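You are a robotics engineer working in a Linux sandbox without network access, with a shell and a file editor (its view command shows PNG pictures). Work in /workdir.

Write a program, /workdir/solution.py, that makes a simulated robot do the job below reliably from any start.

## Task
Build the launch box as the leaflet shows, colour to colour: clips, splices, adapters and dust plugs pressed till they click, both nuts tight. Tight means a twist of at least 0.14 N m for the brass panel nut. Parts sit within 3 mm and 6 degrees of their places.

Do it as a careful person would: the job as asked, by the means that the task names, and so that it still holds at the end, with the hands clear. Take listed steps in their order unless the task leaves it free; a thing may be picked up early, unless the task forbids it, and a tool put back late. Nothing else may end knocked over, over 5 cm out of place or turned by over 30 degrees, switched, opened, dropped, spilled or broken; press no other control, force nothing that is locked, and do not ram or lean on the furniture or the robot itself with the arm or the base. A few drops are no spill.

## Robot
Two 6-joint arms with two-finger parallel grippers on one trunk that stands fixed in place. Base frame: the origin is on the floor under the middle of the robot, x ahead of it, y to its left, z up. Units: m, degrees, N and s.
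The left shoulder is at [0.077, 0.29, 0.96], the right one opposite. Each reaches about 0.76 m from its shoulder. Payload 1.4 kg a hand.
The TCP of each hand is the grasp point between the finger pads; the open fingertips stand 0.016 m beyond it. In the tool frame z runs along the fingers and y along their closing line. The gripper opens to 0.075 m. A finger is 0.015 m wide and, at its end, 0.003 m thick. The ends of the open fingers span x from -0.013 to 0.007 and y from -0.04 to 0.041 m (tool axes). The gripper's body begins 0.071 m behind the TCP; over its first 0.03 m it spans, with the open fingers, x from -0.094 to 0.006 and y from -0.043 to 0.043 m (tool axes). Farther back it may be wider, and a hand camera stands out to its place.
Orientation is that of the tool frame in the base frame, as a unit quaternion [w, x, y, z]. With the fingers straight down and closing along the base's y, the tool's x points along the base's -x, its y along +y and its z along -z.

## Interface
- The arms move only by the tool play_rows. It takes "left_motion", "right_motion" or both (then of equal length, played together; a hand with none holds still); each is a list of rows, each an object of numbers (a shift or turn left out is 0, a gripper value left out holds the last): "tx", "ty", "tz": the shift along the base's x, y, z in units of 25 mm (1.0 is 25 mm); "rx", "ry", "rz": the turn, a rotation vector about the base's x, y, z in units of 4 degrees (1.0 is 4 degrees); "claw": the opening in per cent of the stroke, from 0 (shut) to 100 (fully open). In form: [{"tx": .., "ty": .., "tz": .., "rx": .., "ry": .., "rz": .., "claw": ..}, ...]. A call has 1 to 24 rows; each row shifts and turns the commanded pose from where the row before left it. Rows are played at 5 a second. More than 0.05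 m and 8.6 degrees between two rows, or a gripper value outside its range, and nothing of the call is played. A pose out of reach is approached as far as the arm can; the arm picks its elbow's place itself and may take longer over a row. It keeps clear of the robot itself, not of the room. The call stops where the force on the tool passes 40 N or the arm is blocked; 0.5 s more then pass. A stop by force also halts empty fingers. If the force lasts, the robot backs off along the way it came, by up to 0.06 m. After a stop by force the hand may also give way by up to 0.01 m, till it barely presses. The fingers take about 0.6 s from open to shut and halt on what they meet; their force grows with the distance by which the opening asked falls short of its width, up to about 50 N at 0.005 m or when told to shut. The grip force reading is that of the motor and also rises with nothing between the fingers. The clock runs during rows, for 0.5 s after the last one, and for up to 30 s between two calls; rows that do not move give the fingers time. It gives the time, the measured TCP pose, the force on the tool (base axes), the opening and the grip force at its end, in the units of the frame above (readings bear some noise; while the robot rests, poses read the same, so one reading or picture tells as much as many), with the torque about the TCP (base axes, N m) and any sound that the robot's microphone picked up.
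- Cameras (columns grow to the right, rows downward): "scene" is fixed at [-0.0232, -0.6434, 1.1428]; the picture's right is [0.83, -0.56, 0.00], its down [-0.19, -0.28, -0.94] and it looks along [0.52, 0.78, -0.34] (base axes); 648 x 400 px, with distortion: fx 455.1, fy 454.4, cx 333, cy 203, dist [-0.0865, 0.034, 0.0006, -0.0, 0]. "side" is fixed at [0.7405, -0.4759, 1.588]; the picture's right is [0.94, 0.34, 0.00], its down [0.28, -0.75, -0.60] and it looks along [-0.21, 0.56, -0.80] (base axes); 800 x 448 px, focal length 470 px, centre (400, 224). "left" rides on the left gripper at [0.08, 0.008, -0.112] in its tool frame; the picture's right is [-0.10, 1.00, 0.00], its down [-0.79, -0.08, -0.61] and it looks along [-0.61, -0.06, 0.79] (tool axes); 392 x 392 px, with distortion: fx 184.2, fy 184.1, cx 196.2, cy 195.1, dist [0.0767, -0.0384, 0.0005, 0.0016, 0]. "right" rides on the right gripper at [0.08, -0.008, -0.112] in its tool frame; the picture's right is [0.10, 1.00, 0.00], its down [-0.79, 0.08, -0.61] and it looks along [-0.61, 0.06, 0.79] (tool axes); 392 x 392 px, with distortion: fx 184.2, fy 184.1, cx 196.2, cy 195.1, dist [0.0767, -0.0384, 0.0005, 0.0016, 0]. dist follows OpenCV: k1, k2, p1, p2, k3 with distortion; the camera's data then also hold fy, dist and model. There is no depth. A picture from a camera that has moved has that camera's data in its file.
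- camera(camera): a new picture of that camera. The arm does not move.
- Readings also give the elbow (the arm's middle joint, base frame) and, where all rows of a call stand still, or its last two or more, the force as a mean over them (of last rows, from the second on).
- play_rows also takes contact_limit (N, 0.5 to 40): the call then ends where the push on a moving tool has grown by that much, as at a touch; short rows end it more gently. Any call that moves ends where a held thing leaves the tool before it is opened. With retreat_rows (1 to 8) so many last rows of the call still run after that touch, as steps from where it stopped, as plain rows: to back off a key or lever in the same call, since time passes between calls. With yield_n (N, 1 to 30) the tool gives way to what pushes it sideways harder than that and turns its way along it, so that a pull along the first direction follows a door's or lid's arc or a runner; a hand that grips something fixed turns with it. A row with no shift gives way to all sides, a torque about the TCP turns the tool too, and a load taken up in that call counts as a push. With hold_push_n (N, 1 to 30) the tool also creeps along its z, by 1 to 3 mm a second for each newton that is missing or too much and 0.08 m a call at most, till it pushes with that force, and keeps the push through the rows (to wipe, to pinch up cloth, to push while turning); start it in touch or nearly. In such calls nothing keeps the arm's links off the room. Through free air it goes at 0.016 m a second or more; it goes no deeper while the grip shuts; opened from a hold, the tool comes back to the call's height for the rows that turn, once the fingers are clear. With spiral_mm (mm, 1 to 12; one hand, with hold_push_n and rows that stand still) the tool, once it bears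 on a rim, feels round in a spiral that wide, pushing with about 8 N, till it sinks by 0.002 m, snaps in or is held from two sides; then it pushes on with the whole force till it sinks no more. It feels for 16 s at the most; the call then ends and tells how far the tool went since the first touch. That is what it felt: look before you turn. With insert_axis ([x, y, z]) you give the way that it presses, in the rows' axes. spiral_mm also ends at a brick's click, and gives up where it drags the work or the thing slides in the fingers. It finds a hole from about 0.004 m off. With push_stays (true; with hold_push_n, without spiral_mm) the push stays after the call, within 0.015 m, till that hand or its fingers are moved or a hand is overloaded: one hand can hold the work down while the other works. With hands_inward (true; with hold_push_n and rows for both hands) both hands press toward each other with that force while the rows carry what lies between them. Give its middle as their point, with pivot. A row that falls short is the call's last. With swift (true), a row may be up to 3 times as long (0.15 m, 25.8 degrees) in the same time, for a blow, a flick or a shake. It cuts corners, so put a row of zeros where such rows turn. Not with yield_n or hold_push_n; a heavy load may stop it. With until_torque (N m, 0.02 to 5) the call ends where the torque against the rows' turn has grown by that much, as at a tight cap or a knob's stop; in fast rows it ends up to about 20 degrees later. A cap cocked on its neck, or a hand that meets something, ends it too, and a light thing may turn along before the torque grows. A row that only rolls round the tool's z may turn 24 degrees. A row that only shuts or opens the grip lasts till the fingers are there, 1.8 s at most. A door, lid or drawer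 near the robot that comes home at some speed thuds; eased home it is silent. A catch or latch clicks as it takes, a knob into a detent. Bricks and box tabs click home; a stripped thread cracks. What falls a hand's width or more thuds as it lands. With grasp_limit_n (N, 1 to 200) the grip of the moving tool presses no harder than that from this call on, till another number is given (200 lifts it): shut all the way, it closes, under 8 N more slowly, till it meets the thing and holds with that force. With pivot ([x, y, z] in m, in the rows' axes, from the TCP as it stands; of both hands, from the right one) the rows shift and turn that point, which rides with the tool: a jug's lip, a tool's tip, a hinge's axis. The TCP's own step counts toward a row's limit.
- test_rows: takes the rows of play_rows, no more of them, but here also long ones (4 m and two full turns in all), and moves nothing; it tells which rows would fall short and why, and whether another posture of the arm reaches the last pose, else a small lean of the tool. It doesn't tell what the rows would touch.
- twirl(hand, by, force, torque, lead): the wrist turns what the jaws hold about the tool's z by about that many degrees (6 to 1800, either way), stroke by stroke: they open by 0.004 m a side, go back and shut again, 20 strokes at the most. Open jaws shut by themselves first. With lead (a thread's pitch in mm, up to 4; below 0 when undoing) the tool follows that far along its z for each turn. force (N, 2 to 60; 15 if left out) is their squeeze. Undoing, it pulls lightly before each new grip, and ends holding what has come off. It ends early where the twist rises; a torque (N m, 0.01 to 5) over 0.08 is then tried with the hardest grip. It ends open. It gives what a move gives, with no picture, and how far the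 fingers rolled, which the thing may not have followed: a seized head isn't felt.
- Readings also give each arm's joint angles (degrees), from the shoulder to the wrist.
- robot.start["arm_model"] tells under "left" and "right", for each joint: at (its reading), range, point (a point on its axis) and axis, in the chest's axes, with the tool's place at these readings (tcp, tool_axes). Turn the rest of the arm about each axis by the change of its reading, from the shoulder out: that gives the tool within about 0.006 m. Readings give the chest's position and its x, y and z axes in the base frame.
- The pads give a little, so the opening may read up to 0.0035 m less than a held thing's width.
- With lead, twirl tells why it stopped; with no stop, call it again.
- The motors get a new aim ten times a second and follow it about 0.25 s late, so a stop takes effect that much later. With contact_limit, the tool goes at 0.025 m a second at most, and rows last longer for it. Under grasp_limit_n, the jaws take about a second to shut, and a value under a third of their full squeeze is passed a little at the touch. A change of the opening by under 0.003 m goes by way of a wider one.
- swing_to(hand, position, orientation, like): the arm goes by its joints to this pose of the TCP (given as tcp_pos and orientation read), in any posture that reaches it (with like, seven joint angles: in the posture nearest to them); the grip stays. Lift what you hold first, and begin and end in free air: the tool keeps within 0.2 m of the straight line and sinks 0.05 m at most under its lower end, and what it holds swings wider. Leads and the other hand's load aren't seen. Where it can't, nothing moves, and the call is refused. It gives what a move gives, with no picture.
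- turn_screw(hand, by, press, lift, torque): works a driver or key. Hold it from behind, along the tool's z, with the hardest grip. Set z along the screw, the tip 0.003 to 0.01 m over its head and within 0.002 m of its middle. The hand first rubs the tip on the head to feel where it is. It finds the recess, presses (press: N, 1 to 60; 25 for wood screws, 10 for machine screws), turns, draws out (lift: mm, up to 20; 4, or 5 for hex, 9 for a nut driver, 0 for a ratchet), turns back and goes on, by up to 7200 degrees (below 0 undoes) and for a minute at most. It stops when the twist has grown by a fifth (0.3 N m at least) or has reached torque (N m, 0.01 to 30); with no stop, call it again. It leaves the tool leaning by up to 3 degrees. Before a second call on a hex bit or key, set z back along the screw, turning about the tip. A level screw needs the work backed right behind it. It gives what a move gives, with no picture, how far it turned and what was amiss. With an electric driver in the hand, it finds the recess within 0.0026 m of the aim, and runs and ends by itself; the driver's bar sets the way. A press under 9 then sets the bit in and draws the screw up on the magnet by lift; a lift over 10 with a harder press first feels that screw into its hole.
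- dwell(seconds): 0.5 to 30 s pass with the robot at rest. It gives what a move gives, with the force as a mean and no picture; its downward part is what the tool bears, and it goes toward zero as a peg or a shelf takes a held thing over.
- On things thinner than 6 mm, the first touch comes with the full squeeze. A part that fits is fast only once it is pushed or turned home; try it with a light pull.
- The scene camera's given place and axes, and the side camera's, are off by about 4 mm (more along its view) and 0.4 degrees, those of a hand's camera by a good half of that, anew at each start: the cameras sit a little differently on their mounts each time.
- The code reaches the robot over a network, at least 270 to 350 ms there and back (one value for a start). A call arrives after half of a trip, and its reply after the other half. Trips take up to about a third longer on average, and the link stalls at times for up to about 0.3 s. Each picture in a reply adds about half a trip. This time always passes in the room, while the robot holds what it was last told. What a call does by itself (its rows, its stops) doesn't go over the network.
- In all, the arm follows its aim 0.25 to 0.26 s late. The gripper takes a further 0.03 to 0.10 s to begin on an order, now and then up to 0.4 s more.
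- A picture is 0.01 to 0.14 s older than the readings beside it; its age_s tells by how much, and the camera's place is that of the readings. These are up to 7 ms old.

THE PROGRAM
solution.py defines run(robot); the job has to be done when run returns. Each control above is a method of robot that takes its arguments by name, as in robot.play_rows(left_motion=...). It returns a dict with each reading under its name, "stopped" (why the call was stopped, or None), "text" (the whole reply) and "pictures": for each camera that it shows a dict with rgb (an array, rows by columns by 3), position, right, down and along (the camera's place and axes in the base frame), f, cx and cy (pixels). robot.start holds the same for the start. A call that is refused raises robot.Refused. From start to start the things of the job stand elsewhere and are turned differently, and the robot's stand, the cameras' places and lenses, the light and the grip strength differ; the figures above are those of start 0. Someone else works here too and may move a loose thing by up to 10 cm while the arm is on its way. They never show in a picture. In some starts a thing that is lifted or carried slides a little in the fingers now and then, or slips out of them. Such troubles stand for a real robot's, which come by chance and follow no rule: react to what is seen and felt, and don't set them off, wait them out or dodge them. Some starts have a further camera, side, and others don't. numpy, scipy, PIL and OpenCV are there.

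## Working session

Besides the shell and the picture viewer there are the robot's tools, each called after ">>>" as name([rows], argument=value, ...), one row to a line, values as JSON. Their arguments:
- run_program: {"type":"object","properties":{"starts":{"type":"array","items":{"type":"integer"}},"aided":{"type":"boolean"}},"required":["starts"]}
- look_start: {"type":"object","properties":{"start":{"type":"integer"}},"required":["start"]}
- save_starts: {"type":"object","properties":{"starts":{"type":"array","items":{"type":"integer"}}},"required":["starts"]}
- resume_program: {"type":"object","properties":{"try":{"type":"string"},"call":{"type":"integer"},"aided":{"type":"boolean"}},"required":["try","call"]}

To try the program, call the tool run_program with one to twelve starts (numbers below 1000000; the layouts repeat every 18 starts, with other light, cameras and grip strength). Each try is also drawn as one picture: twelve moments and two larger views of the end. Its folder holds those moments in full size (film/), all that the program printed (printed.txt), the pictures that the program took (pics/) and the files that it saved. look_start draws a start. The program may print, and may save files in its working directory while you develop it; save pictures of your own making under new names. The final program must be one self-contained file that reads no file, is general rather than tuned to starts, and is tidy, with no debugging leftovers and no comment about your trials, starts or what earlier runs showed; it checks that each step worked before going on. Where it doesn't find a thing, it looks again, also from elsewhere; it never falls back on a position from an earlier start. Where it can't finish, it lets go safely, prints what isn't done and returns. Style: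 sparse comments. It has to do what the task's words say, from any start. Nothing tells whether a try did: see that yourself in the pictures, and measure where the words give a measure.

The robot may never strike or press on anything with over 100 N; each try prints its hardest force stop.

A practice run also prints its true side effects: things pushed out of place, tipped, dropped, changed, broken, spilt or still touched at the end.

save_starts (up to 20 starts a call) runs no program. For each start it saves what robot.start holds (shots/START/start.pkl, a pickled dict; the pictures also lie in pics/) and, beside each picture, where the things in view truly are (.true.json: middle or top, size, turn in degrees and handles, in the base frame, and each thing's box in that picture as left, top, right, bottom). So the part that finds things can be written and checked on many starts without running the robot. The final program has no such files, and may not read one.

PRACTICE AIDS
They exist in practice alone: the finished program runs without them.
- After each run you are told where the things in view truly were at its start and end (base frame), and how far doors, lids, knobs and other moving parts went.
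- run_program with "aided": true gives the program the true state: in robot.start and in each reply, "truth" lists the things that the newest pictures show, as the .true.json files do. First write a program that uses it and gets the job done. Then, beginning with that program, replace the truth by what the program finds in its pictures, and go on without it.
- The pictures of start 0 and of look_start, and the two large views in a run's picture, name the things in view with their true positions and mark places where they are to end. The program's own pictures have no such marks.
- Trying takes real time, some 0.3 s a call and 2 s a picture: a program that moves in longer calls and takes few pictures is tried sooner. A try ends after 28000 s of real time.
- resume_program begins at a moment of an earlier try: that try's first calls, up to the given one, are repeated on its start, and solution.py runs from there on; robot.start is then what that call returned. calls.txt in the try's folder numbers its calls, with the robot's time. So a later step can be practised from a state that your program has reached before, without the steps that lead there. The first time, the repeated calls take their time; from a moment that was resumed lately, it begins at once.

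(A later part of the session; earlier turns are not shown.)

>>> run_program(starts=[99,117,73,91,57,61,83,67,69,71,72,60], aided=true)

```text
start 99: the program ran to its end; ended at 3349 s after 2209 calls; force stops 0; side effects: none; picture: runs/035_start99/film.png
truly, at the start (base frame, m): launch case middle [0.552, 0.169, 0.769], turned -91.0 degrees; yellow launch spool middle [0.514, 0.467, 0.753], turned -14.0 degrees; orange launch spool middle [0.414, 0.471, 0.753], turned -16.0 degrees; port panel middle [0.742, 0.482, 0.754], turned -91.0 degrees; hub clip middle [0.639, 0.336, 0.746], turned 86.0 degrees; hub clip middle [0.701, 0.243, 0.746], turned 23.0 degrees; mechanical splice middle [0.697, 0.271, 0.743], turned -36.0 degrees; mechanical splice middle [0.451, 0.23, 0.743], turned -103.0 degrees; brass panel nut middle [0.415, -0.066, 0.749], turned -17.0 degrees; brass panel nut middle [0.468, 0.005, 0.749], turned -102.0 degrees; blue panel adapter middle [0.398, -0.017, 0.753], turned 25.0 degrees; blue dust plug middle [0.658, 0.128, 0.75], turned -91.0 degrees; green panel adapter middle [0.397, -0.18, 0.753], turned -52.0 degrees; green dust plug middle [0.731, -0.085, 0.75], turned -109.0 degrees; beige panel adapter middle [0.671, -0.117, 0.753], turned -170.0 degrees; beige dust plug middle [0.727, 0.005, 0.75], turned 53.0 degrees
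truly, at the end (base frame, m): launch case middle [0.445, 0.278, 0.769], turned 85.0 degrees; yellow launch spool middle [0.417, 0.235, 0.757], turned -77.0 degrees; orange launch spool middle [0.425, 0.325, 0.757], turned -148.0 degrees; port panel middle [0.444, 0.277, 0.804], turned 85.0 degrees; hub clip middle [0.416, 0.234, 0.777], turned -33.0 degrees; hub clip middle [0.425, 0.326, 0.777], turned -33.0 degrees; mechanical splice middle [0.484, 0.31, 0.76], turned 84.0 degrees; mechanical splice middle [0.477, 0.238, 0.76], turned 86.0 degrees; brass panel nut middle [0.467, 0.364, 0.802], turned 13.0 degrees; brass panel nut middle [0.45, 0.189, 0.802], turned -93.0 degrees; blue panel adapter middle [0.477, 0.22, 0.794], turned -96.0 degrees; blue dust plug middle [0.477, 0.22, 0.81], turned 84.0 degrees; green panel adapter middle [0.48, 0.256, 0.794], turned 86.0 degrees; green dust plug middle [0.48, 0.256, 0.81], turned -95.0 degrees; beige panel adapter middle [0.483, 0.291, 0.794], turned -95.0 degrees; beige dust plug middle [0.483, 0.291, 0.81], turned -96.0 degrees
troubles 7 last teal dust plug

start 117: the program ran to its end; ended at 2412 s after 1586 calls; force stops 0; side effects: none; picture: runs/035_start117/film.png
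truly, at the start (base frame, m): launch case middle [0.552, 0.169, 0.769], turned -91.0 degrees; yellow launch spool middle [0.514, 0.467, 0.753], turned -14.0 degrees; orange launch spool middle [0.414, 0.471, 0.753], turned -16.0 degrees; port panel middle [0.742, 0.482, 0.754], turned -91.0 degrees; hub clip middle [0.639, 0.336, 0.746], turned 86.0 degrees; hub clip middle [0.701, 0.243, 0.746], turned 23.0 degrees; mechanical splice middle [0.697, 0.271, 0.743], turned -36.0 degrees; mechanical splice middle [0.451, 0.23, 0.743], turned -103.0 degrees; brass panel nut middle [0.415, -0.066, 0.749], turned -17.0 degrees; brass panel nut middle [0.468, 0.005, 0.749], turned -102.0 degrees; blue panel adapter middle [0.398, -0.017, 0.753], turned 25.0 degrees; blue dust plug middle [0.658, 0.128, 0.75], turned -91.0 degrees; green panel adapter middle [0.397, -0.18, 0.753], turned -52.0 degrees; green dust plug middle [0.731, -0.085, 0.75], turned -109.0 degrees; beige panel adapter middle [0.671, -0.117, 0.753], turned -170.0 degrees; beige dust plug middle [0.727, 0.005, 0.75], turned 53.0 degrees
truly, at the end (base frame, m): launch case middle [0.457, 0.283, 0.769], turned -91.0 degrees; yellow launch spool middle [0.482, 0.329, 0.757], turned -118.0 degrees; orange launch spool middle [0.48, 0.237, 0.757], turned -104.0 degrees; port panel middle [0.457, 0.283, 0.804], turned -91.0 degrees; hub clip middle [0.481, 0.329, 0.777], turned 97.0 degrees; hub clip middle [0.48, 0.237, 0.777], turned 136.0 degrees; mechanical splice middle [0.42, 0.248, 0.76], turned -90.0 degrees; mechanical splice middle [0.421, 0.32, 0.76], turned 89.0 degrees; brass panel nut middle [0.441, 0.196, 0.802], turned -10.0 degrees; brass panel nut middle [0.444, 0.372, 0.802], turned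 -77.0 degrees; blue panel adapter middle [0.42, 0.338, 0.794], turned 89.0 degrees; blue dust plug middle [0.42, 0.338, 0.81], turned -92.0 degrees; green panel adapter middle [0.419, 0.302, 0.794], turned 89.0 degrees; green dust plug middle [0.419, 0.302, 0.81], turned 90.0 degrees; beige panel adapter middle [0.419, 0.266, 0.794], turned 89.0 degrees; beige dust plug middle [0.419, 0.266, 0.81], turned -91.0 degrees
troubles 2 last teal dust plug

start 73: the program ran to its end; ended at 2695 s after 1811 calls; force stops 0; side effects: none; picture: runs/035_start73/film.png
truly, at the start (base frame, m): launch case middle [0.562, 0.121, 0.769], turned 5.0 degrees; yellow launch spool middle [0.547, 0.462, 0.753], turned -111.0 degrees; orange launch spool middle [0.362, 0.275, 0.753], turned -56.0 degrees; port panel middle [0.527, 0.296, 0.754], turned -176.0 degrees; hub clip middle [0.428, 0.423, 0.746], turned 132.0 degrees; hub clip middle [0.41, -0.25, 0.746], turned 173.0 degrees; mechanical splice middle [0.339, -0.022, 0.743], turned -53.0 degrees; mechanical splice middle [0.369, -0.16, 0.743], turned 84.0 degrees; brass panel nut middle [0.406, 0.138, 0.749], turned 123.0 degrees; brass panel nut middle [0.668, -0.099, 0.749], turned -178.0 degrees; blue panel adapter middle [0.593, -0.229, 0.753], turned 48.0 degrees; blue dust plug middle [0.426, -0.163, 0.756], turned 89.0 degrees; green panel adapter middle [0.606, -0.058, 0.753], turned 171.0 degrees; green dust plug middle [0.32, -0.119, 0.75], turned 140.0 degrees; beige panel adapter middle [0.674, -0.018, 0.753], turned -133.0 degrees; beige dust plug middle [0.412, -0.292, 0.75], turned -34.0 degrees
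truly, at the end (base frame, m): launch case middle [0.399, 0.481, 0.769], turned 107.0 degrees; yellow launch spool middle [0.389, 0.43, 0.757], turned -69.0 degrees; orange launch spool middle [0.363, 0.517, 0.757], turned -91.0 degrees; port panel middle [0.398, 0.481, 0.804], turned 107.0 degrees; hub clip middle [0.389, 0.43, 0.777], turned 73.0 degrees; hub clip middle [0.362, 0.518, 0.777], turned -7.0 degrees; mechanical splice middle [0.444, 0.457, 0.76], turned -74.0 degrees; mechanical splice middle [0.423, 0.526, 0.76], turned -73.0 degrees; brass panel nut middle [0.438, 0.401, 0.802], turned -67.0 degrees; brass panel nut middle [0.387, 0.569, 0.802], turned 82.0 degrees; blue panel adapter middle [0.45, 0.441, 0.794], turned 106.0 degrees; blue dust plug middle [0.45, 0.441, 0.81], turned 107.0 degrees; green panel adapter middle [0.44, 0.475, 0.794], turned 107.0 degrees; green dust plug middle [0.44, 0.475, 0.81], turned 107.0 degrees; beige panel adapter middle [0.429, 0.51, 0.794], turned -72.0 degrees; beige dust plug middle [0.429, 0.51, 0.81], turned 108.0 degrees
troubles 1 last teal dust plug

start 91: the program ran to its end; ended at 2207 s after 1405 calls; force stops 0; side effects: none; picture: runs/035_start91/film.png
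truly, at the start (base frame, m): launch case middle [0.562, 0.121, 0.769], turned 5.0 degrees; yellow launch spool middle [0.547, 0.462, 0.753], turned -111.0 degrees; orange launch spool middle [0.362, 0.275, 0.753], turned -56.0 degrees; port panel middle [0.527, 0.296, 0.754], turned -176.0 degrees; hub clip middle [0.428, 0.423, 0.746], turned 132.0 degrees; hub clip middle [0.41, -0.25, 0.746], turned 173.0 degrees; mechanical splice middle [0.339, -0.022, 0.743], turned -53.0 degrees; mechanical splice middle [0.369, -0.16, 0.743], turned 84.0 degrees; brass panel nut middle [0.406, 0.138, 0.749], turned 123.0 degrees; brass panel nut middle [0.668, -0.099, 0.749], turned -178.0 degrees; blue panel adapter middle [0.593, -0.229, 0.753], turned 48.0 degrees; blue dust plug middle [0.426, -0.163, 0.756], turned 89.0 degrees; green panel adapter middle [0.606, -0.058, 0.753], turned 171.0 degrees; green dust plug middle [0.32, -0.119, 0.75], turned 140.0 degrees; beige panel adapter middle [0.674, -0.018, 0.753], turned -133.0 degrees; beige dust plug middle [0.412, -0.292, 0.75], turned -34.0 degrees
truly, at the end (base frame, m): launch case middle [0.403, 0.49, 0.769], turned 113.0 degrees; yellow launch spool middle [0.398, 0.438, 0.757], turned 97.0 degrees; orange launch spool middle [0.364, 0.523, 0.757], turned -91.0 degrees; port panel middle [0.403, 0.489, 0.804], turned 112.0 degrees; hub clip middle [0.399, 0.438, 0.777], turned 127.0 degrees; hub clip middle [0.363, 0.523, 0.777], turned 107.0 degrees; mechanical splice middle [0.45, 0.471, 0.76], turned -68.0 degrees; mechanical splice middle [0.423, 0.537, 0.76], turned 113.0 degrees; brass panel nut middle [0.45, 0.414, 0.802], turned -60.0 degrees; brass panel nut middle [0.382, 0.577, 0.802],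 turned 27.0 degrees; blue panel adapter middle [0.459, 0.454, 0.794], turned -67.0 degrees; blue dust plug middle [0.459, 0.454, 0.81], turned 112.0 degrees; green panel adapter middle [0.445, 0.487, 0.794], turned -68.0 degrees; green dust plug middle [0.445, 0.487, 0.81], turned 112.0 degrees; beige panel adapter middle [0.431, 0.521, 0.794], turned -67.0 degrees; beige dust plug middle [0.431, 0.521, 0.81], turned -67.0 degrees
troubles 0 last teal dust plug

start 57: the program ran to its end; ended at 2556 s after 1726 calls; force stops 0; side effects: none; picture: runs/035_start57/film.png
truly, at the start (base frame, m): launch case middle [0.562, 0.094, 0.769], turned -8.0 degrees; yellow launch spool middle [0.336, 0.335, 0.753], turned 124.0 degrees; orange launch spool middle [0.425, 0.232, 0.753], turned 128.0 degrees; port panel middle [0.579, 0.399, 0.754], turned -66.0 degrees; hub clip middle [0.585, -0.029, 0.746], turned 170.0 degrees; hub clip middle [0.343, 0.261, 0.746], turned 174.0 degrees; mechanical splice middle [0.56, -0.343, 0.743], turned 131.0 degrees; mechanical splice middle [0.626, -0.041, 0.743], turned 123.0 degrees; brass panel nut middle [0.393, 0.094, 0.749], turned -73.0 degrees; brass panel nut middle [0.403, -0.323, 0.749], turned 6.0 degrees; blue panel adapter middle [0.406, -0.225, 0.753], turned -90.0 degrees; blue dust plug middle [0.354, -0.186, 0.75], turned -177.0 degrees; green panel adapter middle [0.337, -0.125, 0.753], turned 77.0 degrees; green dust plug middle [0.437, -0.01, 0.75], turned 157.0 degrees; beige panel adapter middle [0.572, -0.12, 0.753], turned 78.0 degrees; beige dust plug middle [0.684, -0.201, 0.75], turned 123.0 degrees
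truly, at the end (base frame, m): launch case middle [0.435, 0.222, 0.769], turned 73.0 degrees; yellow launch spool middle [0.399, 0.185, 0.757], turned 58.0 degrees; orange launch spool middle [0.426, 0.272, 0.757], turned 61.0 degrees; port panel middle [0.436, 0.222, 0.804], turned 73.0 degrees; hub clip middle [0.426, 0.273, 0.777], turned -31.0 degrees; hub clip middle [0.399, 0.185, 0.777], turned 7.0 degrees; mechanical splice middle [0.48, 0.245, 0.76], turned 74.0 degrees; mechanical splice middle [0.459, 0.177, 0.76], turned 74.0 degrees; brass panel nut middle [0.422, 0.134, 0.802], turned 117.0 degrees; brass panel nut middle [0.475, 0.302, 0.802], turned -177.0 degrees; blue panel adapter middle [0.456, 0.159, 0.794], turned -106.0 degrees; blue dust plug middle [0.456, 0.159, 0.81], turned -107.0 degrees; green panel adapter middle [0.467, 0.194, 0.794], turned 73.0 degrees; green dust plug middle [0.467, 0.194, 0.81], turned 72.0 degrees; beige panel adapter middle [0.477, 0.228, 0.794], turned -107.0 degrees; beige dust plug middle [0.477, 0.228, 0.81], turned -108.0 degrees
troubles 3 last teal dust plug

start 61: the program ran to its end; ended at 2606 s after 1687 calls; force stops 1, the hardest at 40 N; side effects: none; picture: runs/035_start61/film.png
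truly, at the start (base frame, m): launch case middle [0.502, 0.205, 0.769], turned -89.0 degrees; yellow launch spool middle [0.43, 0.647, 0.753], turned -122.0 degrees; orange launch spool middle [0.361, 0.471, 0.753], turned -97.0 degrees; port panel middle [0.551, 0.443, 0.754], turned -5.0 degrees; hub clip middle [0.363, 0.256, 0.746], turned 40.0 degrees; hub clip middle [0.664, 0.217, 0.746], turned 31.0 degrees; mechanical splice middle [0.665, 0.222, 0.756], turned 119.0 degrees; mechanical splice middle [0.596, -0.039, 0.743], turned 151.0 degrees; brass panel nut middle [0.4, -0.072, 0.749], turned -35.0 degrees; brass panel nut middle [0.407, -0.172, 0.749], turned -106.0 degrees; blue panel adapter middle [0.369, -0.023, 0.753], turned -95.0 degrees; blue dust plug middle [0.684, 0.073, 0.75], turned 165.0 degrees; green panel adapter middle [0.368, 0.065, 0.753], turned -82.0 degrees; green dust plug middle [0.507, 0.058, 0.75], turned 160.0 degrees; beige panel adapter middle [0.613, -0.105, 0.753], turned 135.0 degrees; beige dust plug middle [0.61, 0.332, 0.75], turned -160.0 degrees
truly, at the end (base frame, m): launch case middle [0.479, 0.248, 0.769], turned -79.0 degrees; yellow launch spool middle [0.493, 0.298, 0.757], turned -53.0 degrees; orange launch spool middle [0.512, 0.208, 0.757], turned 26.0 degrees; port panel middle [0.478, 0.249, 0.804], turned -79.0 degrees; hub clip middle [0.493, 0.298, 0.777], turned -126.0 degrees; hub clip middle [0.511, 0.208, 0.777], turned -133.0 degrees; mechanical splice middle [0.437, 0.277, 0.76], turned 102.0 degrees; mechanical splice middle [0.45, 0.206, 0.76], turned 102.0 degrees; brass panel nut middle [0.448, 0.332, 0.802], turned -2.0 degrees; brass panel nut middle [0.482, 0.159, 0.802], turned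 49.0 degrees; blue panel adapter middle [0.43, 0.294, 0.794], turned 101.0 degrees; blue dust plug middle [0.43, 0.294, 0.81], turned -78.0 degrees; green panel adapter middle [0.437, 0.259, 0.794], turned -78.0 degrees; green dust plug middle [0.437, 0.259, 0.81], turned 102.0 degrees; beige panel adapter middle [0.444, 0.223, 0.794], turned 102.0 degrees; beige dust plug middle [0.444, 0.223, 0.81], turned 101.0 degrees
troubles 9 last teal dust plug

start 83: the program ran to its end; ended at 2506 s after 1595 calls; force stops 2, the hardest at 40 N; side effects: none; picture: runs/035_start83/film.png
truly, at the start (base frame, m): launch case middle [0.555, 0.11, 0.769], turned -90.0 degrees; yellow launch spool middle [0.445, 0.325, 0.753], turned 44.0 degrees; orange launch spool middle [0.458, 0.443, 0.753], turned -75.0 degrees; port panel middle [0.605, 0.369, 0.754], turned 92.0 degrees; hub clip middle [0.451, -0.103, 0.746], turned -180.0 degrees; hub clip middle [0.71, 0.063, 0.746], turned -91.0 degrees; mechanical splice middle [0.416, 0.238, 0.743], turned 2.0 degrees; mechanical splice middle [0.445, 0.103, 0.743], turned 133.0 degrees; brass panel nut middle [0.4, 0.14, 0.749], turned -2.0 degrees; brass panel nut middle [0.478, -0.251, 0.749], turned -60.0 degrees; blue panel adapter middle [0.682, -0.08, 0.753], turned 31.0 degrees; blue dust plug middle [0.368, -0.166, 0.75], turned 40.0 degrees; green panel adapter middle [0.689, 0.115, 0.753], turned 119.0 degrees; green dust plug middle [0.699, -0.124, 0.75], turned -5.0 degrees; beige panel adapter middle [0.467, -0.194, 0.753], turned -19.0 degrees; beige dust plug middle [0.434, -0.043, 0.75], turned 4.0 degrees
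truly, at the end (base frame, m): launch case middle [0.448, 0.473, 0.769], turned -85.0 degrees; yellow launch spool middle [0.468, 0.521, 0.757], turned -101.0 degrees; orange launch spool middle [0.476, 0.43, 0.757], turned 64.0 degrees; port panel middle [0.448, 0.474, 0.804], turned -86.0 degrees; hub clip middle [0.468, 0.521, 0.777], turned 47.0 degrees; hub clip middle [0.475, 0.429, 0.777], turned -8.0 degrees; mechanical splice middle [0.409, 0.506, 0.76], turned 95.0 degrees; mechanical splice middle [0.415, 0.434, 0.76], turned 94.0 degrees; brass panel nut middle [0.427, 0.56, 0.802], turned 131.0 degrees; brass panel nut middle [0.441, 0.384, 0.802], turned 175.0 degrees; blue panel adapter middle [0.406, 0.525, 0.794], turned -86.0 degrees; blue dust plug middle [0.406, 0.525, 0.81], turned 95.0 degrees; green panel adapter middle [0.409, 0.489, 0.794], turned -85.0 degrees; green dust plug middle [0.409, 0.489, 0.81], turned 95.0 degrees; beige panel adapter middle [0.411, 0.453, 0.794], turned 94.0 degrees; beige dust plug middle [0.411, 0.453, 0.81], turned 95.0 degrees
troubles 6 last teal dust plug

start 67: the program ran to its end; ended at 2659 s after 1730 calls; force stops 0; side effects: none; picture: runs/035_start67/film.png
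truly, at the start (base frame, m): launch case middle [0.571, 0.042, 0.769], turned 69.0 degrees; yellow launch spool middle [0.411, 0.316, 0.753], turned 31.0 degrees; orange launch spool middle [0.355, 0.145, 0.753], turned -29.0 degrees; port panel middle [0.616, 0.367, 0.754], turned 119.0 degrees; hub clip middle [0.434, -0.064, 0.746], turned -174.0 degrees; hub clip middle [0.339, 0.247, 0.746], turned 76.0 degrees; mechanical splice middle [0.533, -0.112, 0.743], turned 48.0 degrees; mechanical splice middle [0.642, -0.18, 0.743], turned -44.0 degrees; brass panel nut middle [0.335, -0.173, 0.749], turned 19.0 degrees; brass panel nut middle [0.433, -0.121, 0.749], turned -175.0 degrees; blue panel adapter middle [0.515, -0.157, 0.759], turned 92.0 degrees; blue dust plug middle [0.47, -0.361, 0.75], turned 147.0 degrees; green panel adapter middle [0.375, -0.344, 0.753], turned -73.0 degrees; green dust plug middle [0.347, -0.21, 0.75], turned -105.0 degrees; beige panel adapter middle [0.645, -0.244, 0.753], turned -149.0 degrees; beige dust plug middle [0.381, -0.172, 0.75], turned 114.0 degrees
truly, at the end (base frame, m): launch case middle [0.421, 0.481, 0.769], turned 99.0 degrees; yellow launch spool middle [0.406, 0.432, 0.757], turned -16.0 degrees; orange launch spool middle [0.39, 0.522, 0.757], turned -26.0 degrees; port panel middle [0.422, 0.481, 0.804], turned 99.0 degrees; hub clip middle [0.39, 0.522, 0.777], turned 94.0 degrees; hub clip middle [0.405, 0.432, 0.777], turned 12.0 degrees; mechanical splice middle [0.463, 0.451, 0.76], turned -82.0 degrees; mechanical splice middle [0.451, 0.522, 0.76], turned 100.0 degrees; brass panel nut middle [0.421, 0.57, 0.802], turned -49.0 degrees; brass panel nut middle [0.45, 0.396, 0.802], turned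 -10.0 degrees; blue panel adapter middle [0.468, 0.433, 0.794], turned -81.0 degrees; blue dust plug middle [0.468, 0.433, 0.81], turned 99.0 degrees; green panel adapter middle [0.462, 0.469, 0.794], turned -80.0 degrees; green dust plug middle [0.462, 0.469, 0.81], turned 100.0 degrees; beige panel adapter middle [0.457, 0.505, 0.794], turned -81.0 degrees; beige dust plug middle [0.457, 0.505, 0.81], turned -81.0 degrees
troubles 1 last teal dust plug

start 69: the program ran to its end; ended at 2668 s after 1871 calls; force stops 1, the hardest at 40 N; side effects: none; picture: runs/035_start69/film.png
truly, at the start (base frame, m): launch case middle [0.505, 0.21, 0.769], turned -90.0 degrees; yellow launch spool middle [0.364, 0.502, 0.753], turned 94.0 degrees; orange launch spool middle [0.427, 0.421, 0.753], turned -104.0 degrees; port panel middle [0.583, 0.519, 0.754], turned 86.0 degrees; hub clip middle [0.612, 0.353, 0.746], turned 66.0 degrees; hub clip middle [0.628, 0.209, 0.746], turned 122.0 degrees; mechanical splice middle [0.319, 0.253, 0.743], turned -99.0 degrees; mechanical splice middle [0.402, 0.301, 0.743], turned 118.0 degrees; brass panel nut middle [0.663, -0.111, 0.749], turned 24.0 degrees; brass panel nut middle [0.611, 0.101, 0.749], turned -66.0 degrees; blue panel adapter middle [0.394, -0.157, 0.753], turned -127.0 degrees; blue dust plug middle [0.618, 0.295, 0.75], turned 28.0 degrees; green panel adapter middle [0.37, 0.232, 0.753], turned -18.0 degrees; green dust plug middle [0.372, -0.055, 0.75], turned 126.0 degrees; beige panel adapter middle [0.5, -0.031, 0.759], turned 1.0 degrees; beige dust plug middle [0.567, 0.368, 0.75], turned -141.0 degrees
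truly, at the end (base frame, m): launch case middle [0.472, 0.276, 0.769], turned -81.0 degrees; yellow launch spool middle [0.489, 0.325, 0.757], turned 76.0 degrees; orange launch spool middle [0.503, 0.233, 0.757], turned 78.0 degrees; port panel middle [0.472, 0.275, 0.804], turned -81.0 degrees; hub clip middle [0.489, 0.325, 0.777], turned -67.0 degrees; hub clip middle [0.503, 0.234, 0.777], turned 121.0 degrees; mechanical splice middle [0.442, 0.234, 0.76], turned 100.0 degrees; mechanical splice middle [0.431, 0.306, 0.76], turned -81.0 degrees; brass panel nut middle [0.472, 0.186, 0.802], turned -126.0 degrees; brass panel nut middle [0.445, 0.36, 0.802], turned 21.0 degrees; blue panel adapter middle [0.427, 0.323, 0.794], turned -81.0 degrees; blue dust plug middle [0.427, 0.323, 0.81], turned 100.0 degrees; green panel adapter middle [0.432, 0.287, 0.794], turned -82.0 degrees; green dust plug middle [0.432, 0.287, 0.81], turned 98.0 degrees; beige panel adapter middle [0.438, 0.252, 0.794], turned 98.0 degrees; beige dust plug middle [0.438, 0.252, 0.81], turned 98.0 degrees
troubles 5 last teal dust plug

start 71: the program ran to its end; ended at 2227 s after 1357 calls; force stops 0; side effects: none; picture: runs/035_start71/film.png
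truly, at the start (base frame, m): launch case middle [0.515, -0.039, 0.769], turned -90.0 degrees; yellow launch spool middle [0.36, 0.109, 0.753], turned -115.0 degrees; orange launch spool middle [0.386, -0.017, 0.753], turned 63.0 degrees; port panel middle [0.515, 0.288, 0.754], turned 45.0 degrees; hub clip middle [0.318, -0.006, 0.746], turned 97.0 degrees; hub clip middle [0.485, 0.125, 0.746], turned -111.0 degrees; mechanical splice middle [0.623, -0.039, 0.743], turned -35.0 degrees; mechanical splice middle [0.411, -0.326, 0.743], turned -47.0 degrees; brass panel nut middle [0.628, -0.188, 0.749], turned -143.0 degrees; brass panel nut middle [0.636, -0.248, 0.749], turned -84.0 degrees; blue panel adapter middle [0.492, -0.332, 0.759], turned 86.0 degrees; blue dust plug middle [0.389, -0.171, 0.75], turned 43.0 degrees; green panel adapter middle [0.492, -0.282, 0.759], turned 165.0 degrees; green dust plug middle [0.578, -0.377, 0.75], turned 69.0 degrees; beige panel adapter middle [0.425, -0.176, 0.753], turned 11.0 degrees; beige dust plug middle [0.371, -0.414, 0.75], turned -82.0 degrees
truly, at the end (base frame, m): launch case middle [0.438, 0.427, 0.769], turned -77.0 degrees; yellow launch spool middle [0.451, 0.478, 0.757], turned 43.0 degrees; orange launch spool middle [0.472, 0.388, 0.757], turned -153.0 degrees; port panel middle [0.439, 0.428, 0.804], turned -77.0 degrees; hub clip middle [0.451, 0.478, 0.777], turned -41.0 degrees; hub clip middle [0.472, 0.388, 0.777], turned -60.0 degrees; mechanical splice middle [0.411, 0.384, 0.76], turned -77.0 degrees; mechanical splice middle [0.395, 0.454, 0.76], turned 104.0 degrees; brass panel nut middle [0.404, 0.51, 0.802], turned 79.0 degrees; brass panel nut middle [0.445, 0.338, 0.802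], turned 140.0 degrees; blue panel adapter middle [0.389, 0.471, 0.794], turned 103.0 degrees; blue dust plug middle [0.389, 0.471, 0.81], turned -77.0 degrees; green panel adapter middle [0.397, 0.436, 0.794], turned -76.0 degrees; green dust plug middle [0.397, 0.436, 0.81], turned -75.0 degrees; beige panel adapter middle [0.406, 0.401, 0.794], turned -76.0 degrees; beige dust plug middle [0.406, 0.401, 0.81], turned -77.0 degrees
troubles 1 last teal dust plug

start 72: the program ran to its end; ended at 2017 s after 1260 calls; force stops 0; side effects: none; picture: runs/035_start72/film.png
truly, at the start (base frame, m): launch case middle [0.587, 0.083, 0.769], turned -80.0 degrees; yellow launch spool middle [0.39, 0.32, 0.753], turned 154.0 degrees; orange launch spool middle [0.405, 0.473, 0.753], turned -49.0 degrees; port panel middle [0.585, 0.349, 0.754], turned -135.0 degrees; hub clip middle [0.38, 0.238, 0.746], turned 68.0 degrees; hub clip middle [0.39, 0.155, 0.746], turned -101.0 degrees; mechanical splice middle [0.399, -0.186, 0.743], turned 56.0 degrees; mechanical splice middle [0.444, 0.084, 0.743], turned 27.0 degrees; brass panel nut middle [0.469, -0.077, 0.749], turned -30.0 degrees; brass panel nut middle [0.392, -0.131, 0.749], turned -114.0 degrees; blue panel adapter middle [0.708, -0.074, 0.753], turned 51.0 degrees; blue dust plug middle [0.393, 0.051, 0.75], turned -171.0 degrees; green panel adapter middle [0.471, 0.137, 0.753], turned 31.0 degrees; green dust plug middle [0.417, -0.323, 0.75], turned 64.0 degrees; beige panel adapter middle [0.7, 0.007, 0.753], turned 86.0 degrees; beige dust plug middle [0.655, -0.247, 0.75], turned 67.0 degrees
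truly, at the end (base frame, m): launch case middle [0.435, 0.483, 0.769], turned -86.0 degrees; yellow launch spool middle [0.456, 0.531, 0.757], turned 155.0 degrees; orange launch spool middle [0.463, 0.44, 0.757], turned 113.0 degrees; port panel middle [0.435, 0.483, 0.804], turned -86.0 degrees; hub clip middle [0.456, 0.531, 0.777], turned -175.0 degrees; hub clip middle [0.463, 0.439, 0.777], turned -154.0 degrees; mechanical splice middle [0.402, 0.445, 0.76], turned 93.0 degrees; mechanical splice middle [0.397, 0.517, 0.76], turned 94.0 degrees; brass panel nut middle [0.428, 0.395, 0.802], turned 86.0 degrees; brass panel nut middle [0.415, 0.57, 0.802], turned -63.0 degrees; blue panel adapter middle [0.393, 0.534, 0.794], turned 94.0 degrees; blue dust plug middle [0.393, 0.534, 0.81], turned -87.0 degrees; green panel adapter middle [0.396, 0.498, 0.794], turned 95.0 degrees; green dust plug middle [0.396, 0.498, 0.81], turned -85.0 degrees; beige panel adapter middle [0.398, 0.462, 0.794], turned -86.0 degrees; beige dust plug middle [0.398, 0.462, 0.81], turned -85.0 degrees
troubles 0 last teal dust plug

start 60: the program ran to its end; ended at 2417 s after 1497 calls; force stops 0; side effects: none; picture: runs/035_start60/film.png
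truly, at the start (base frame, m): launch case middle [0.545, 0.181, 0.769], turned -86.0 degrees; yellow launch spool middle [0.436, 0.499, 0.753], turned -42.0 degrees; orange launch spool middle [0.448, 0.339, 0.753], turned -12.0 degrees; port panel middle [0.61, 0.435, 0.754], turned 67.0 degrees; hub clip middle [0.685, 0.11, 0.746], turned -69.0 degrees; hub clip middle [0.417, 0.207, 0.746], turned 55.0 degrees; mechanical splice middle [0.694, 0.185, 0.743], turned -67.0 degrees; mechanical splice middle [0.446, -0.02, 0.756], turned 1.0 degrees; brass panel nut middle [0.487, -0.242, 0.749], turned 100.0 degrees; brass panel nut middle [0.407, -0.211, 0.749], turned 87.0 degrees; blue panel adapter middle [0.696, -0.118, 0.753], turned -169.0 degrees; blue dust plug middle [0.385, -0.119, 0.75], turned 8.0 degrees; green panel adapter middle [0.377, 0.266, 0.753], turned 35.0 degrees; green dust plug middle [0.618, -0.115, 0.75], turned -58.0 degrees; beige panel adapter middle [0.464, 0.024, 0.746], turned 17.0 degrees; beige dust plug middle [0.372, 0.211, 0.75], turned 62.0 degrees
truly, at the end (base frame, m): launch case middle [0.439, 0.416, 0.769], turned 89.0 degrees; yellow launch spool middle [0.414, 0.371, 0.757], turned -55.0 degrees; orange launch spool middle [0.417, 0.463, 0.757], turned -49.0 degrees; port panel middle [0.439, 0.416, 0.804], turned 88.0 degrees; hub clip middle [0.416, 0.462, 0.777], turned -4.0 degrees; hub clip middle [0.414, 0.37, 0.777], turned -8.0 degrees; mechanical splice middle [0.474, 0.379, 0.76], turned -91.0 degrees; mechanical splice middle [0.476, 0.451, 0.76], turned -90.0 degrees; brass panel nut middle [0.451, 0.327, 0.802], turned 46.0 degrees; brass panel nut middle [0.455, 0.503, 0.802], turned 90.0 degrees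; blue panel adapter middle [0.475, 0.361, 0.794], turned -92.0 degrees; blue dust plug middle [0.475, 0.361, 0.81], turned -91.0 degrees; green panel adapter middle [0.476, 0.397, 0.794], turned 89.0 degrees; green dust plug middle [0.476, 0.397, 0.81], turned 89.0 degrees; beige panel adapter middle [0.478, 0.433, 0.794], turned 88.0 degrees; beige dust plug middle [0.478, 0.433, 0.81], turned 89.0 degrees
troubles 4 last teal dust plug
```

```bash
cd /workdir; cp -r src tmp/src_035; cd runs; for s in 99 117 73 57 61 83 67 69 71 60; do echo "== $s"; grep -B1 -E "Trying again|Giving up|Not done|ENOUGH|Traceback|CAME|slid|rake|  !.*(force|thud|crack|pop)" 035_start$s/trace.txt | grep -v "^--" | cut -c1-135 | uniq -c | sed 's/^ *1 //'; done
```

```text
== 99
  ! 728 play_rows stopped in row 4 (left hand): the held thing left the tool; the commanded pose is now the measured one []
Trying again: the left arm stopped: stopped in row 4 (left hand): the held thing left the tool; the commanded pose is now the measured 
 1971 #1266   take right plug/4(739,-79,0.0 y72 t0) G(c17.2 p58 o26)
Trying again: the fingers do not get down beside the plug.
 2121 #1364   take left plug/3(729,10,0.0 y57 t0) G(c17.8 p60 o29)
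Trying again: the fingers have missed the plug.
 2165 #1397  shift plug/3(751,2,0.0 y-93 t103)
 2165 #1397   rake plug/3(751,2,0.0 y-93 t103)
 2188 #1412  shift plug/3(747,4,0.0 y-94 t103)
 2188 #1412   rake plug/3(747,4,0.0 y-94 t103)
 2214 #1430  shift plug/3(750,2,0.0 y-96 t103)
 2214 #1430   rake plug/3(750,2,0.0 y-96 t103)
 2237 #1446  shift plug/3(752,1,0.0 y-97 t103)
 2237 #1446   rake plug/3(752,1,0.0 y-97 t103)
 2262 #1464  shift plug/3(751,2,0.0 y-96 t103)
 2262 #1464   rake plug/3(751,2,0.0 y-96 t103)
 2287 #1481  shift plug/3(751,3,0.0 y-96 t103)
 2287 #1481   rake plug/3(751,3,0.0 y-96 t103)
 2311 #1498  shift plug/3(752,2,0.0 y-97 t103)
 2311 #1498   rake plug/3(752,2,0.0 y-97 t103)
 2336 #1516  shift plug/3(747,5,0.0 y-99 t103)
 2336 #1516   rake plug/3(747,5,0.0 y-99 t103)
 2358 #1530  shift plug/3(751,3,0.0 y-99 t103)
 2358 #1530   rake plug/3(751,3,0.0 y-99 t103)
Trying again: the plug does not get within reach.
 2388 #1548  shift plug/3(751,4,0.0 y-97 t103)
 2388 #1548   rake plug/3(751,4,0.0 y-97 t103)
 2417 #1570  shift plug/3(751,3,0.0 y-96 t103)
 2417 #1570   rake plug/3(751,3,0.0 y-96 t103)
 2441 #1587  shift plug/3(749,5,0.0 y-99 t103)
 2441 #1587   rake plug/3(749,5,0.0 y-99 t103)
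 2472 #1609  shift plug/3(752,3,0.0 y-98 t103)
 2472 #1609   rake plug/3(752,3,0.0 y-98 t103)
 2498 #1628  shift plug/3(750,4,0.0 y-100 t103)
 2498 #1628   rake plug/3(750,4,0.0 y-100 t103)
 2525 #1647  shift plug/3(750,4,0.0 y-99 t103)
 2525 #1647   rake plug/3(750,4,0.0 y-99 t103)
 2550 #1664  shift plug/3(751,4,0.0 y-98 t103)
 2550 #1664   rake plug/3(751,4,0.0 y-98 t103)
 2573 #1680  shift plug/3(752,4,0.0 y-99 t103)
 2573 #1680   rake plug/3(752,4,0.0 y-99 t103)
 2597 #1696  shift plug/3(750,4,0.0 y-99 t103)
 2597 #1696   rake plug/3(750,4,0.0 y-99 t103)
Trying again: the plug does not get within reach.
 2714 #1764  shift plug/3(754,3,0.0 y-99 t103)
 2714 #1764   rake plug/3(754,3,0.0 y-99 t103)
 2738 #1781  shift plug/3(750,5,0.0 y-101 t103)
 2738 #1781   rake plug/3(750,5,0.0 y-101 t103)
 2764 #1799  shift plug/3(746,7,0.0 y-100 t103)
 2764 #1799   rake plug/3(746,7,0.0 y-100 t103)
 2791 #1818  shift plug/3(750,5,0.0 y-101 t103)
 2791 #1818   rake plug/3(750,5,0.0 y-101 t103)
 2812 #1832  shift plug/3(753,4,0.0 y-101 t103)
 2812 #1832   rake plug/3(753,4,0.0 y-101 t103)
 2839 #1851  shift plug/3(752,4,0.0 y-101 t103)
 2839 #1851   rake plug/3(752,4,0.0 y-101 t103)
 2861 #1865  shift plug/3(752,6,0.0 y-103 t103)
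 2861 #1865   rake plug/3(752,6,0.0 y-103 t103)
 2885 #1881  shift plug/3(751,6,0.0 y-102 t103)
 2885 #1881   rake plug/3(751,6,0.0 y-102 t103)
 2907 #1896  shift plug/3(754,5,0.0 y-102 t103)
 2907 #1896   rake plug/3(754,5,0.0 y-102 t103)
Trying again: the plug does not get within reach.
 2938 #1916  shift plug/3(754,6,0.0 y-102 t103)
 2938 #1916   rake plug/3(754,6,0.0 y-102 t103)
 2964 #1933  shift plug/3(749,9,0.0 y-105 t103)
 2964 #1933   rake plug/3(749,9,0.0 y-105 t103)
 2987 #1949  shift plug/3(752,7,0.0 y-106 t103)
 2987 #1949   rake plug/3(752,7,0.0 y-106 t103)
 3008 #1963  shift plug/3(749,8,0.0 y-106 t103)
 3008 #1963   rake plug/3(749,8,0.0 y-106 t103)
 3035 #1982  shift plug/3(752,7,0.0 y-106 t103)
 3035 #1982   rake plug/3(752,7,0.0 y-106 t103)
 3063 #2003  shift plug/3(747,10,0.0 y-110 t103)
 3063 #2003   rake plug/3(747,10,0.0 y-110 t103)
 3090 #2023  shift plug/3(750,8,0.0 y-107 t103)
 3090 #2023   rake plug/3(750,8,0.0 y-107 t103)
 3115 #2040  shift plug/3(753,7,0.0 y-108 t103)
 3115 #2040   rake plug/3(753,7,0.0 y-108 t103)
 3141 #2058  shift plug/3(754,7,0.0 y-110 t103)
 3141 #2058   rake plug/3(754,7,0.0 y-110 t103)
Trying again: the plug does not get within reach.
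 3177 #2081  shift plug/3(753,8,0.0 y-108 t103)
 3177 #2081   rake plug/3(753,8,0.0 y-108 t103)
== 117
  ! 1255 play_rows stopped in row 1 (left hand): the held thing left the tool; the commanded pose is now the measured one []
Trying again: the left arm stopped: stopped in row 1 (left hand): the held thing left the tool; the commanded pose is now the measured 
 1917 #1266  shift plug/3(745,19,0.0 y-171 t94)
 1917 #1266   rake plug/3(745,19,0.0 y-171 t94)
 1938 #1281  shift plug/3(743,20,0.0 y-171 t94)
 1938 #1281   rake plug/3(743,20,0.0 y-171 t94)
 1976 #1302  shift plug/3(749,20,0.0 y-167 t94)
 1976 #1302   rake plug/3(749,20,0.0 y-167 t94)
 2024 #1325  shift plug/3(748,20,0.0 y-168 t94)
 2024 #1325   rake plug/3(748,20,0.0 y-168 t94)
 2060 #1348  shift plug/3(747,20,0.0 y-173 t94)
 2060 #1348   rake plug/3(747,20,0.0 y-173 t94)
 2085 #1366  shift plug/3(747,20,0.0 y-172 t94)
 2085 #1366   rake plug/3(747,20,0.0 y-172 t94)
 2123 #1388  shift plug/3(746,20,0.0 y-166 t94)
 2123 #1388   rake plug/3(746,20,0.0 y-166 t94)
 2157 #1408  shift plug/3(743,26,0.0 y-177 t94)
 2157 #1408   rake plug/3(743,26,0.0 y-177 t94)
 2178 #1422  shift plug/3(741,28,0.0 y-178 t94)
 2178 #1422   rake plug/3(741,28,0.0 y-178 t94)
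Trying again: the plug does not get within reach.
 2207 #1440  shift plug/3(725,28,0.0 y-171 t94)
 2207 #1440   rake plug/3(725,28,0.0 y-171 t94)
== 73
         touch 14 aim [0.25 0.5 ] at [ 0.42 -0.44] out [-0.29 -0.96] rot [0.51 0.02 0.46] sunk 0.9 F [-6.4 -3.4  2.4] J6 -70
Trying again: the plug does not go in.
== 57
  444 #307   take left clip/1(580,-28,0.0 y3 t0) G(c1.7 p36 o40)
Trying again: the fingers do not get down beside the clip.
         touch 14 aim [-0.47 -2.01] at [-1.54 -0.42] out [-0.14 -0.99] rot [-0.55  0.19  0.98] sunk 6.7 F [-1.6  0.4  1.8] J6 -75
Trying again: the splice does not go in.
 1140 #840  take left panel/None(572,400,0.0 y-66 t0) G(c6.3 p28 o29)
Trying again: the fingers do not get down beside the panel.
== 61
         touch 5 aim [0. 0.] at [-4.62 -1.88] out [-0.84 -0.54] rot [ 0.74  1.77 20.85] sunk -10.3 F [-9.   1.6 11.3] J6 -26
  ! 241 swing_to stopped (left hand): the force on the tool passed its limit at 40 N (the readings are from after the stop); the comman
Trying again: the left arm stopped: stopped (left hand): the force on the tool passed its limit at 40 N (the readings are from after th
            weak case 0.58 pic 97
Trying again: the case is not where it was.
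            weak case 0.55 pic 107
Trying again: the case is not where it was.
            weak case 0.56 pic 116
Trying again: the case is not where it was.
            weak case 0.57 pic 154
Trying again: the case is not where it was.
  902 #591    take left splice/7(661,220,11.4 y119 t0) G(c7.4 p48 o55)
Trying again: the fingers have missed the splice.
  943 #621   take left clip/1(655,212,0.0 y8 t0) G(c2.7 p28 o40)
Trying again: the fingers do not get down beside the clip.
            weak case 0.51 pic 244
Trying again: the case is not where it was.
            weak case 0.57 pic 247
Trying again: the case is not where it was.
== 83
  651 #429  take left panel/None(595,381,0.0 y93 t0) G(c3.6 p0 o29)
Trying again: the fingers do not get down beside the panel.
  678 #450   locate case/None(433,483,0.0 y-84 t0)
  ! 451 play_rows stopped in row 2 (left hand): the force on the tool passed its limit at 40 N (the readings are from after the stop); 
Trying again: the left arm stopped: stopped in row 2 (left hand): the force on the tool passed its limit at 40 N (the readings are from
  695 #463  take left panel/None(596,380,0.0 y93 t0) G(c6.7 p10 o29)
  ! 488 swing_to stopped (left hand): the force on the tool passed its limit at 40 N (the readings are from after the stop); the comman
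Trying again: the left arm stopped: stopped (left hand): the force on the tool passed its limit at 40 N (the readings are from after th
 2094 #1327   take right plug/4(699,-110,0.0 y-0 t0) G(c3.0 p49 o22)
Trying again: the fingers do not get down beside the plug.
 2240 #1417  take left plug/3(434,-34,0.0 y6 t0) G(c7.4 p0 o22)
Trying again: the fingers do not get down beside the plug.
 2280 #1445  take left plug/3(432,-35,0.0 y5 t0) G(c14.4 p0 o22)
Trying again: the plug is not where it was.
== 67
         touch 14 aim [-0.49 -1.5 ] at [0.38 0.78] out [-0.34 -0.94] rot [ 0.76 -0.05  0.36] sunk 5.4 F [-4.2 -3.8  1.8] J6 -67
Trying again: the splice does not go in.
== 69
  343 #228  take left clip/1(609,352,0.0 y3 t0) G(c6.0 p0 o40)
Trying again: the fingers do not get down beside the clip.
  376 #254  take left clip/1(609,352,0.0 y9 t0) G(c13.1 p0 o40)
Trying again: the fingers do not get down beside the clip.
         touch 14 aim [0. 0.] at [1.9 3.9] out [-0.19 -0.98] rot [-0.17 -1.    3.12] sunk 7.7 F [-3.2  0.3  1.4] J6 -75
Trying again: the clip does not go in.
 1029 #767  take left splice/7(316,253,0.0 y81 t0) G(c3.4 p0 o22)
  ! 773 swing_to stopped (left hand): the force on the tool passed its limit at 40 N (the readings are from after the stop); the comman
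Trying again: the left arm stopped: stopped (left hand): the force on the tool passed its limit at 40 N (the readings are from after th
         touch 1 aim [0. 0.] at [-0.63 -0.62] out [-0.25  0.96] rot [ 0.27 -1.13 -0.32] sunk 1.9 F [-4.7  1.9  5.2] J6 73
Trying again: the panel does not go in.
== 71
  538 #361   take right splice/7(416,-327,0.0 y133 t0) G(c0.1 p0 o22)
Trying again: the splice is not where it was.
== 60
            weak case 0.57 pic 82
Trying again: the case is not where it was.
  528 #336   take left clip/1(681,110,0.0 y-3 t0) G(c2.5 p43 o40)
Trying again: the fingers do not get down beside the clip.
  655 #421   take left splice/7(690,185,0.0 y113 t0) G(c5.9 p48 o54)
Trying again: the fingers do not get down beside the splice.
  ! 492 play_rows None ['heard: snap']
  ! 493 swing_to None ['heard: pop']
  ! 681 play_rows stopped in row 12 (left hand): the held thing left the tool; the commanded pose is now the measured one []
Trying again: the left arm stopped: stopped in row 12 (left hand): the held thing left the tool; the commanded pose is now the measured
```

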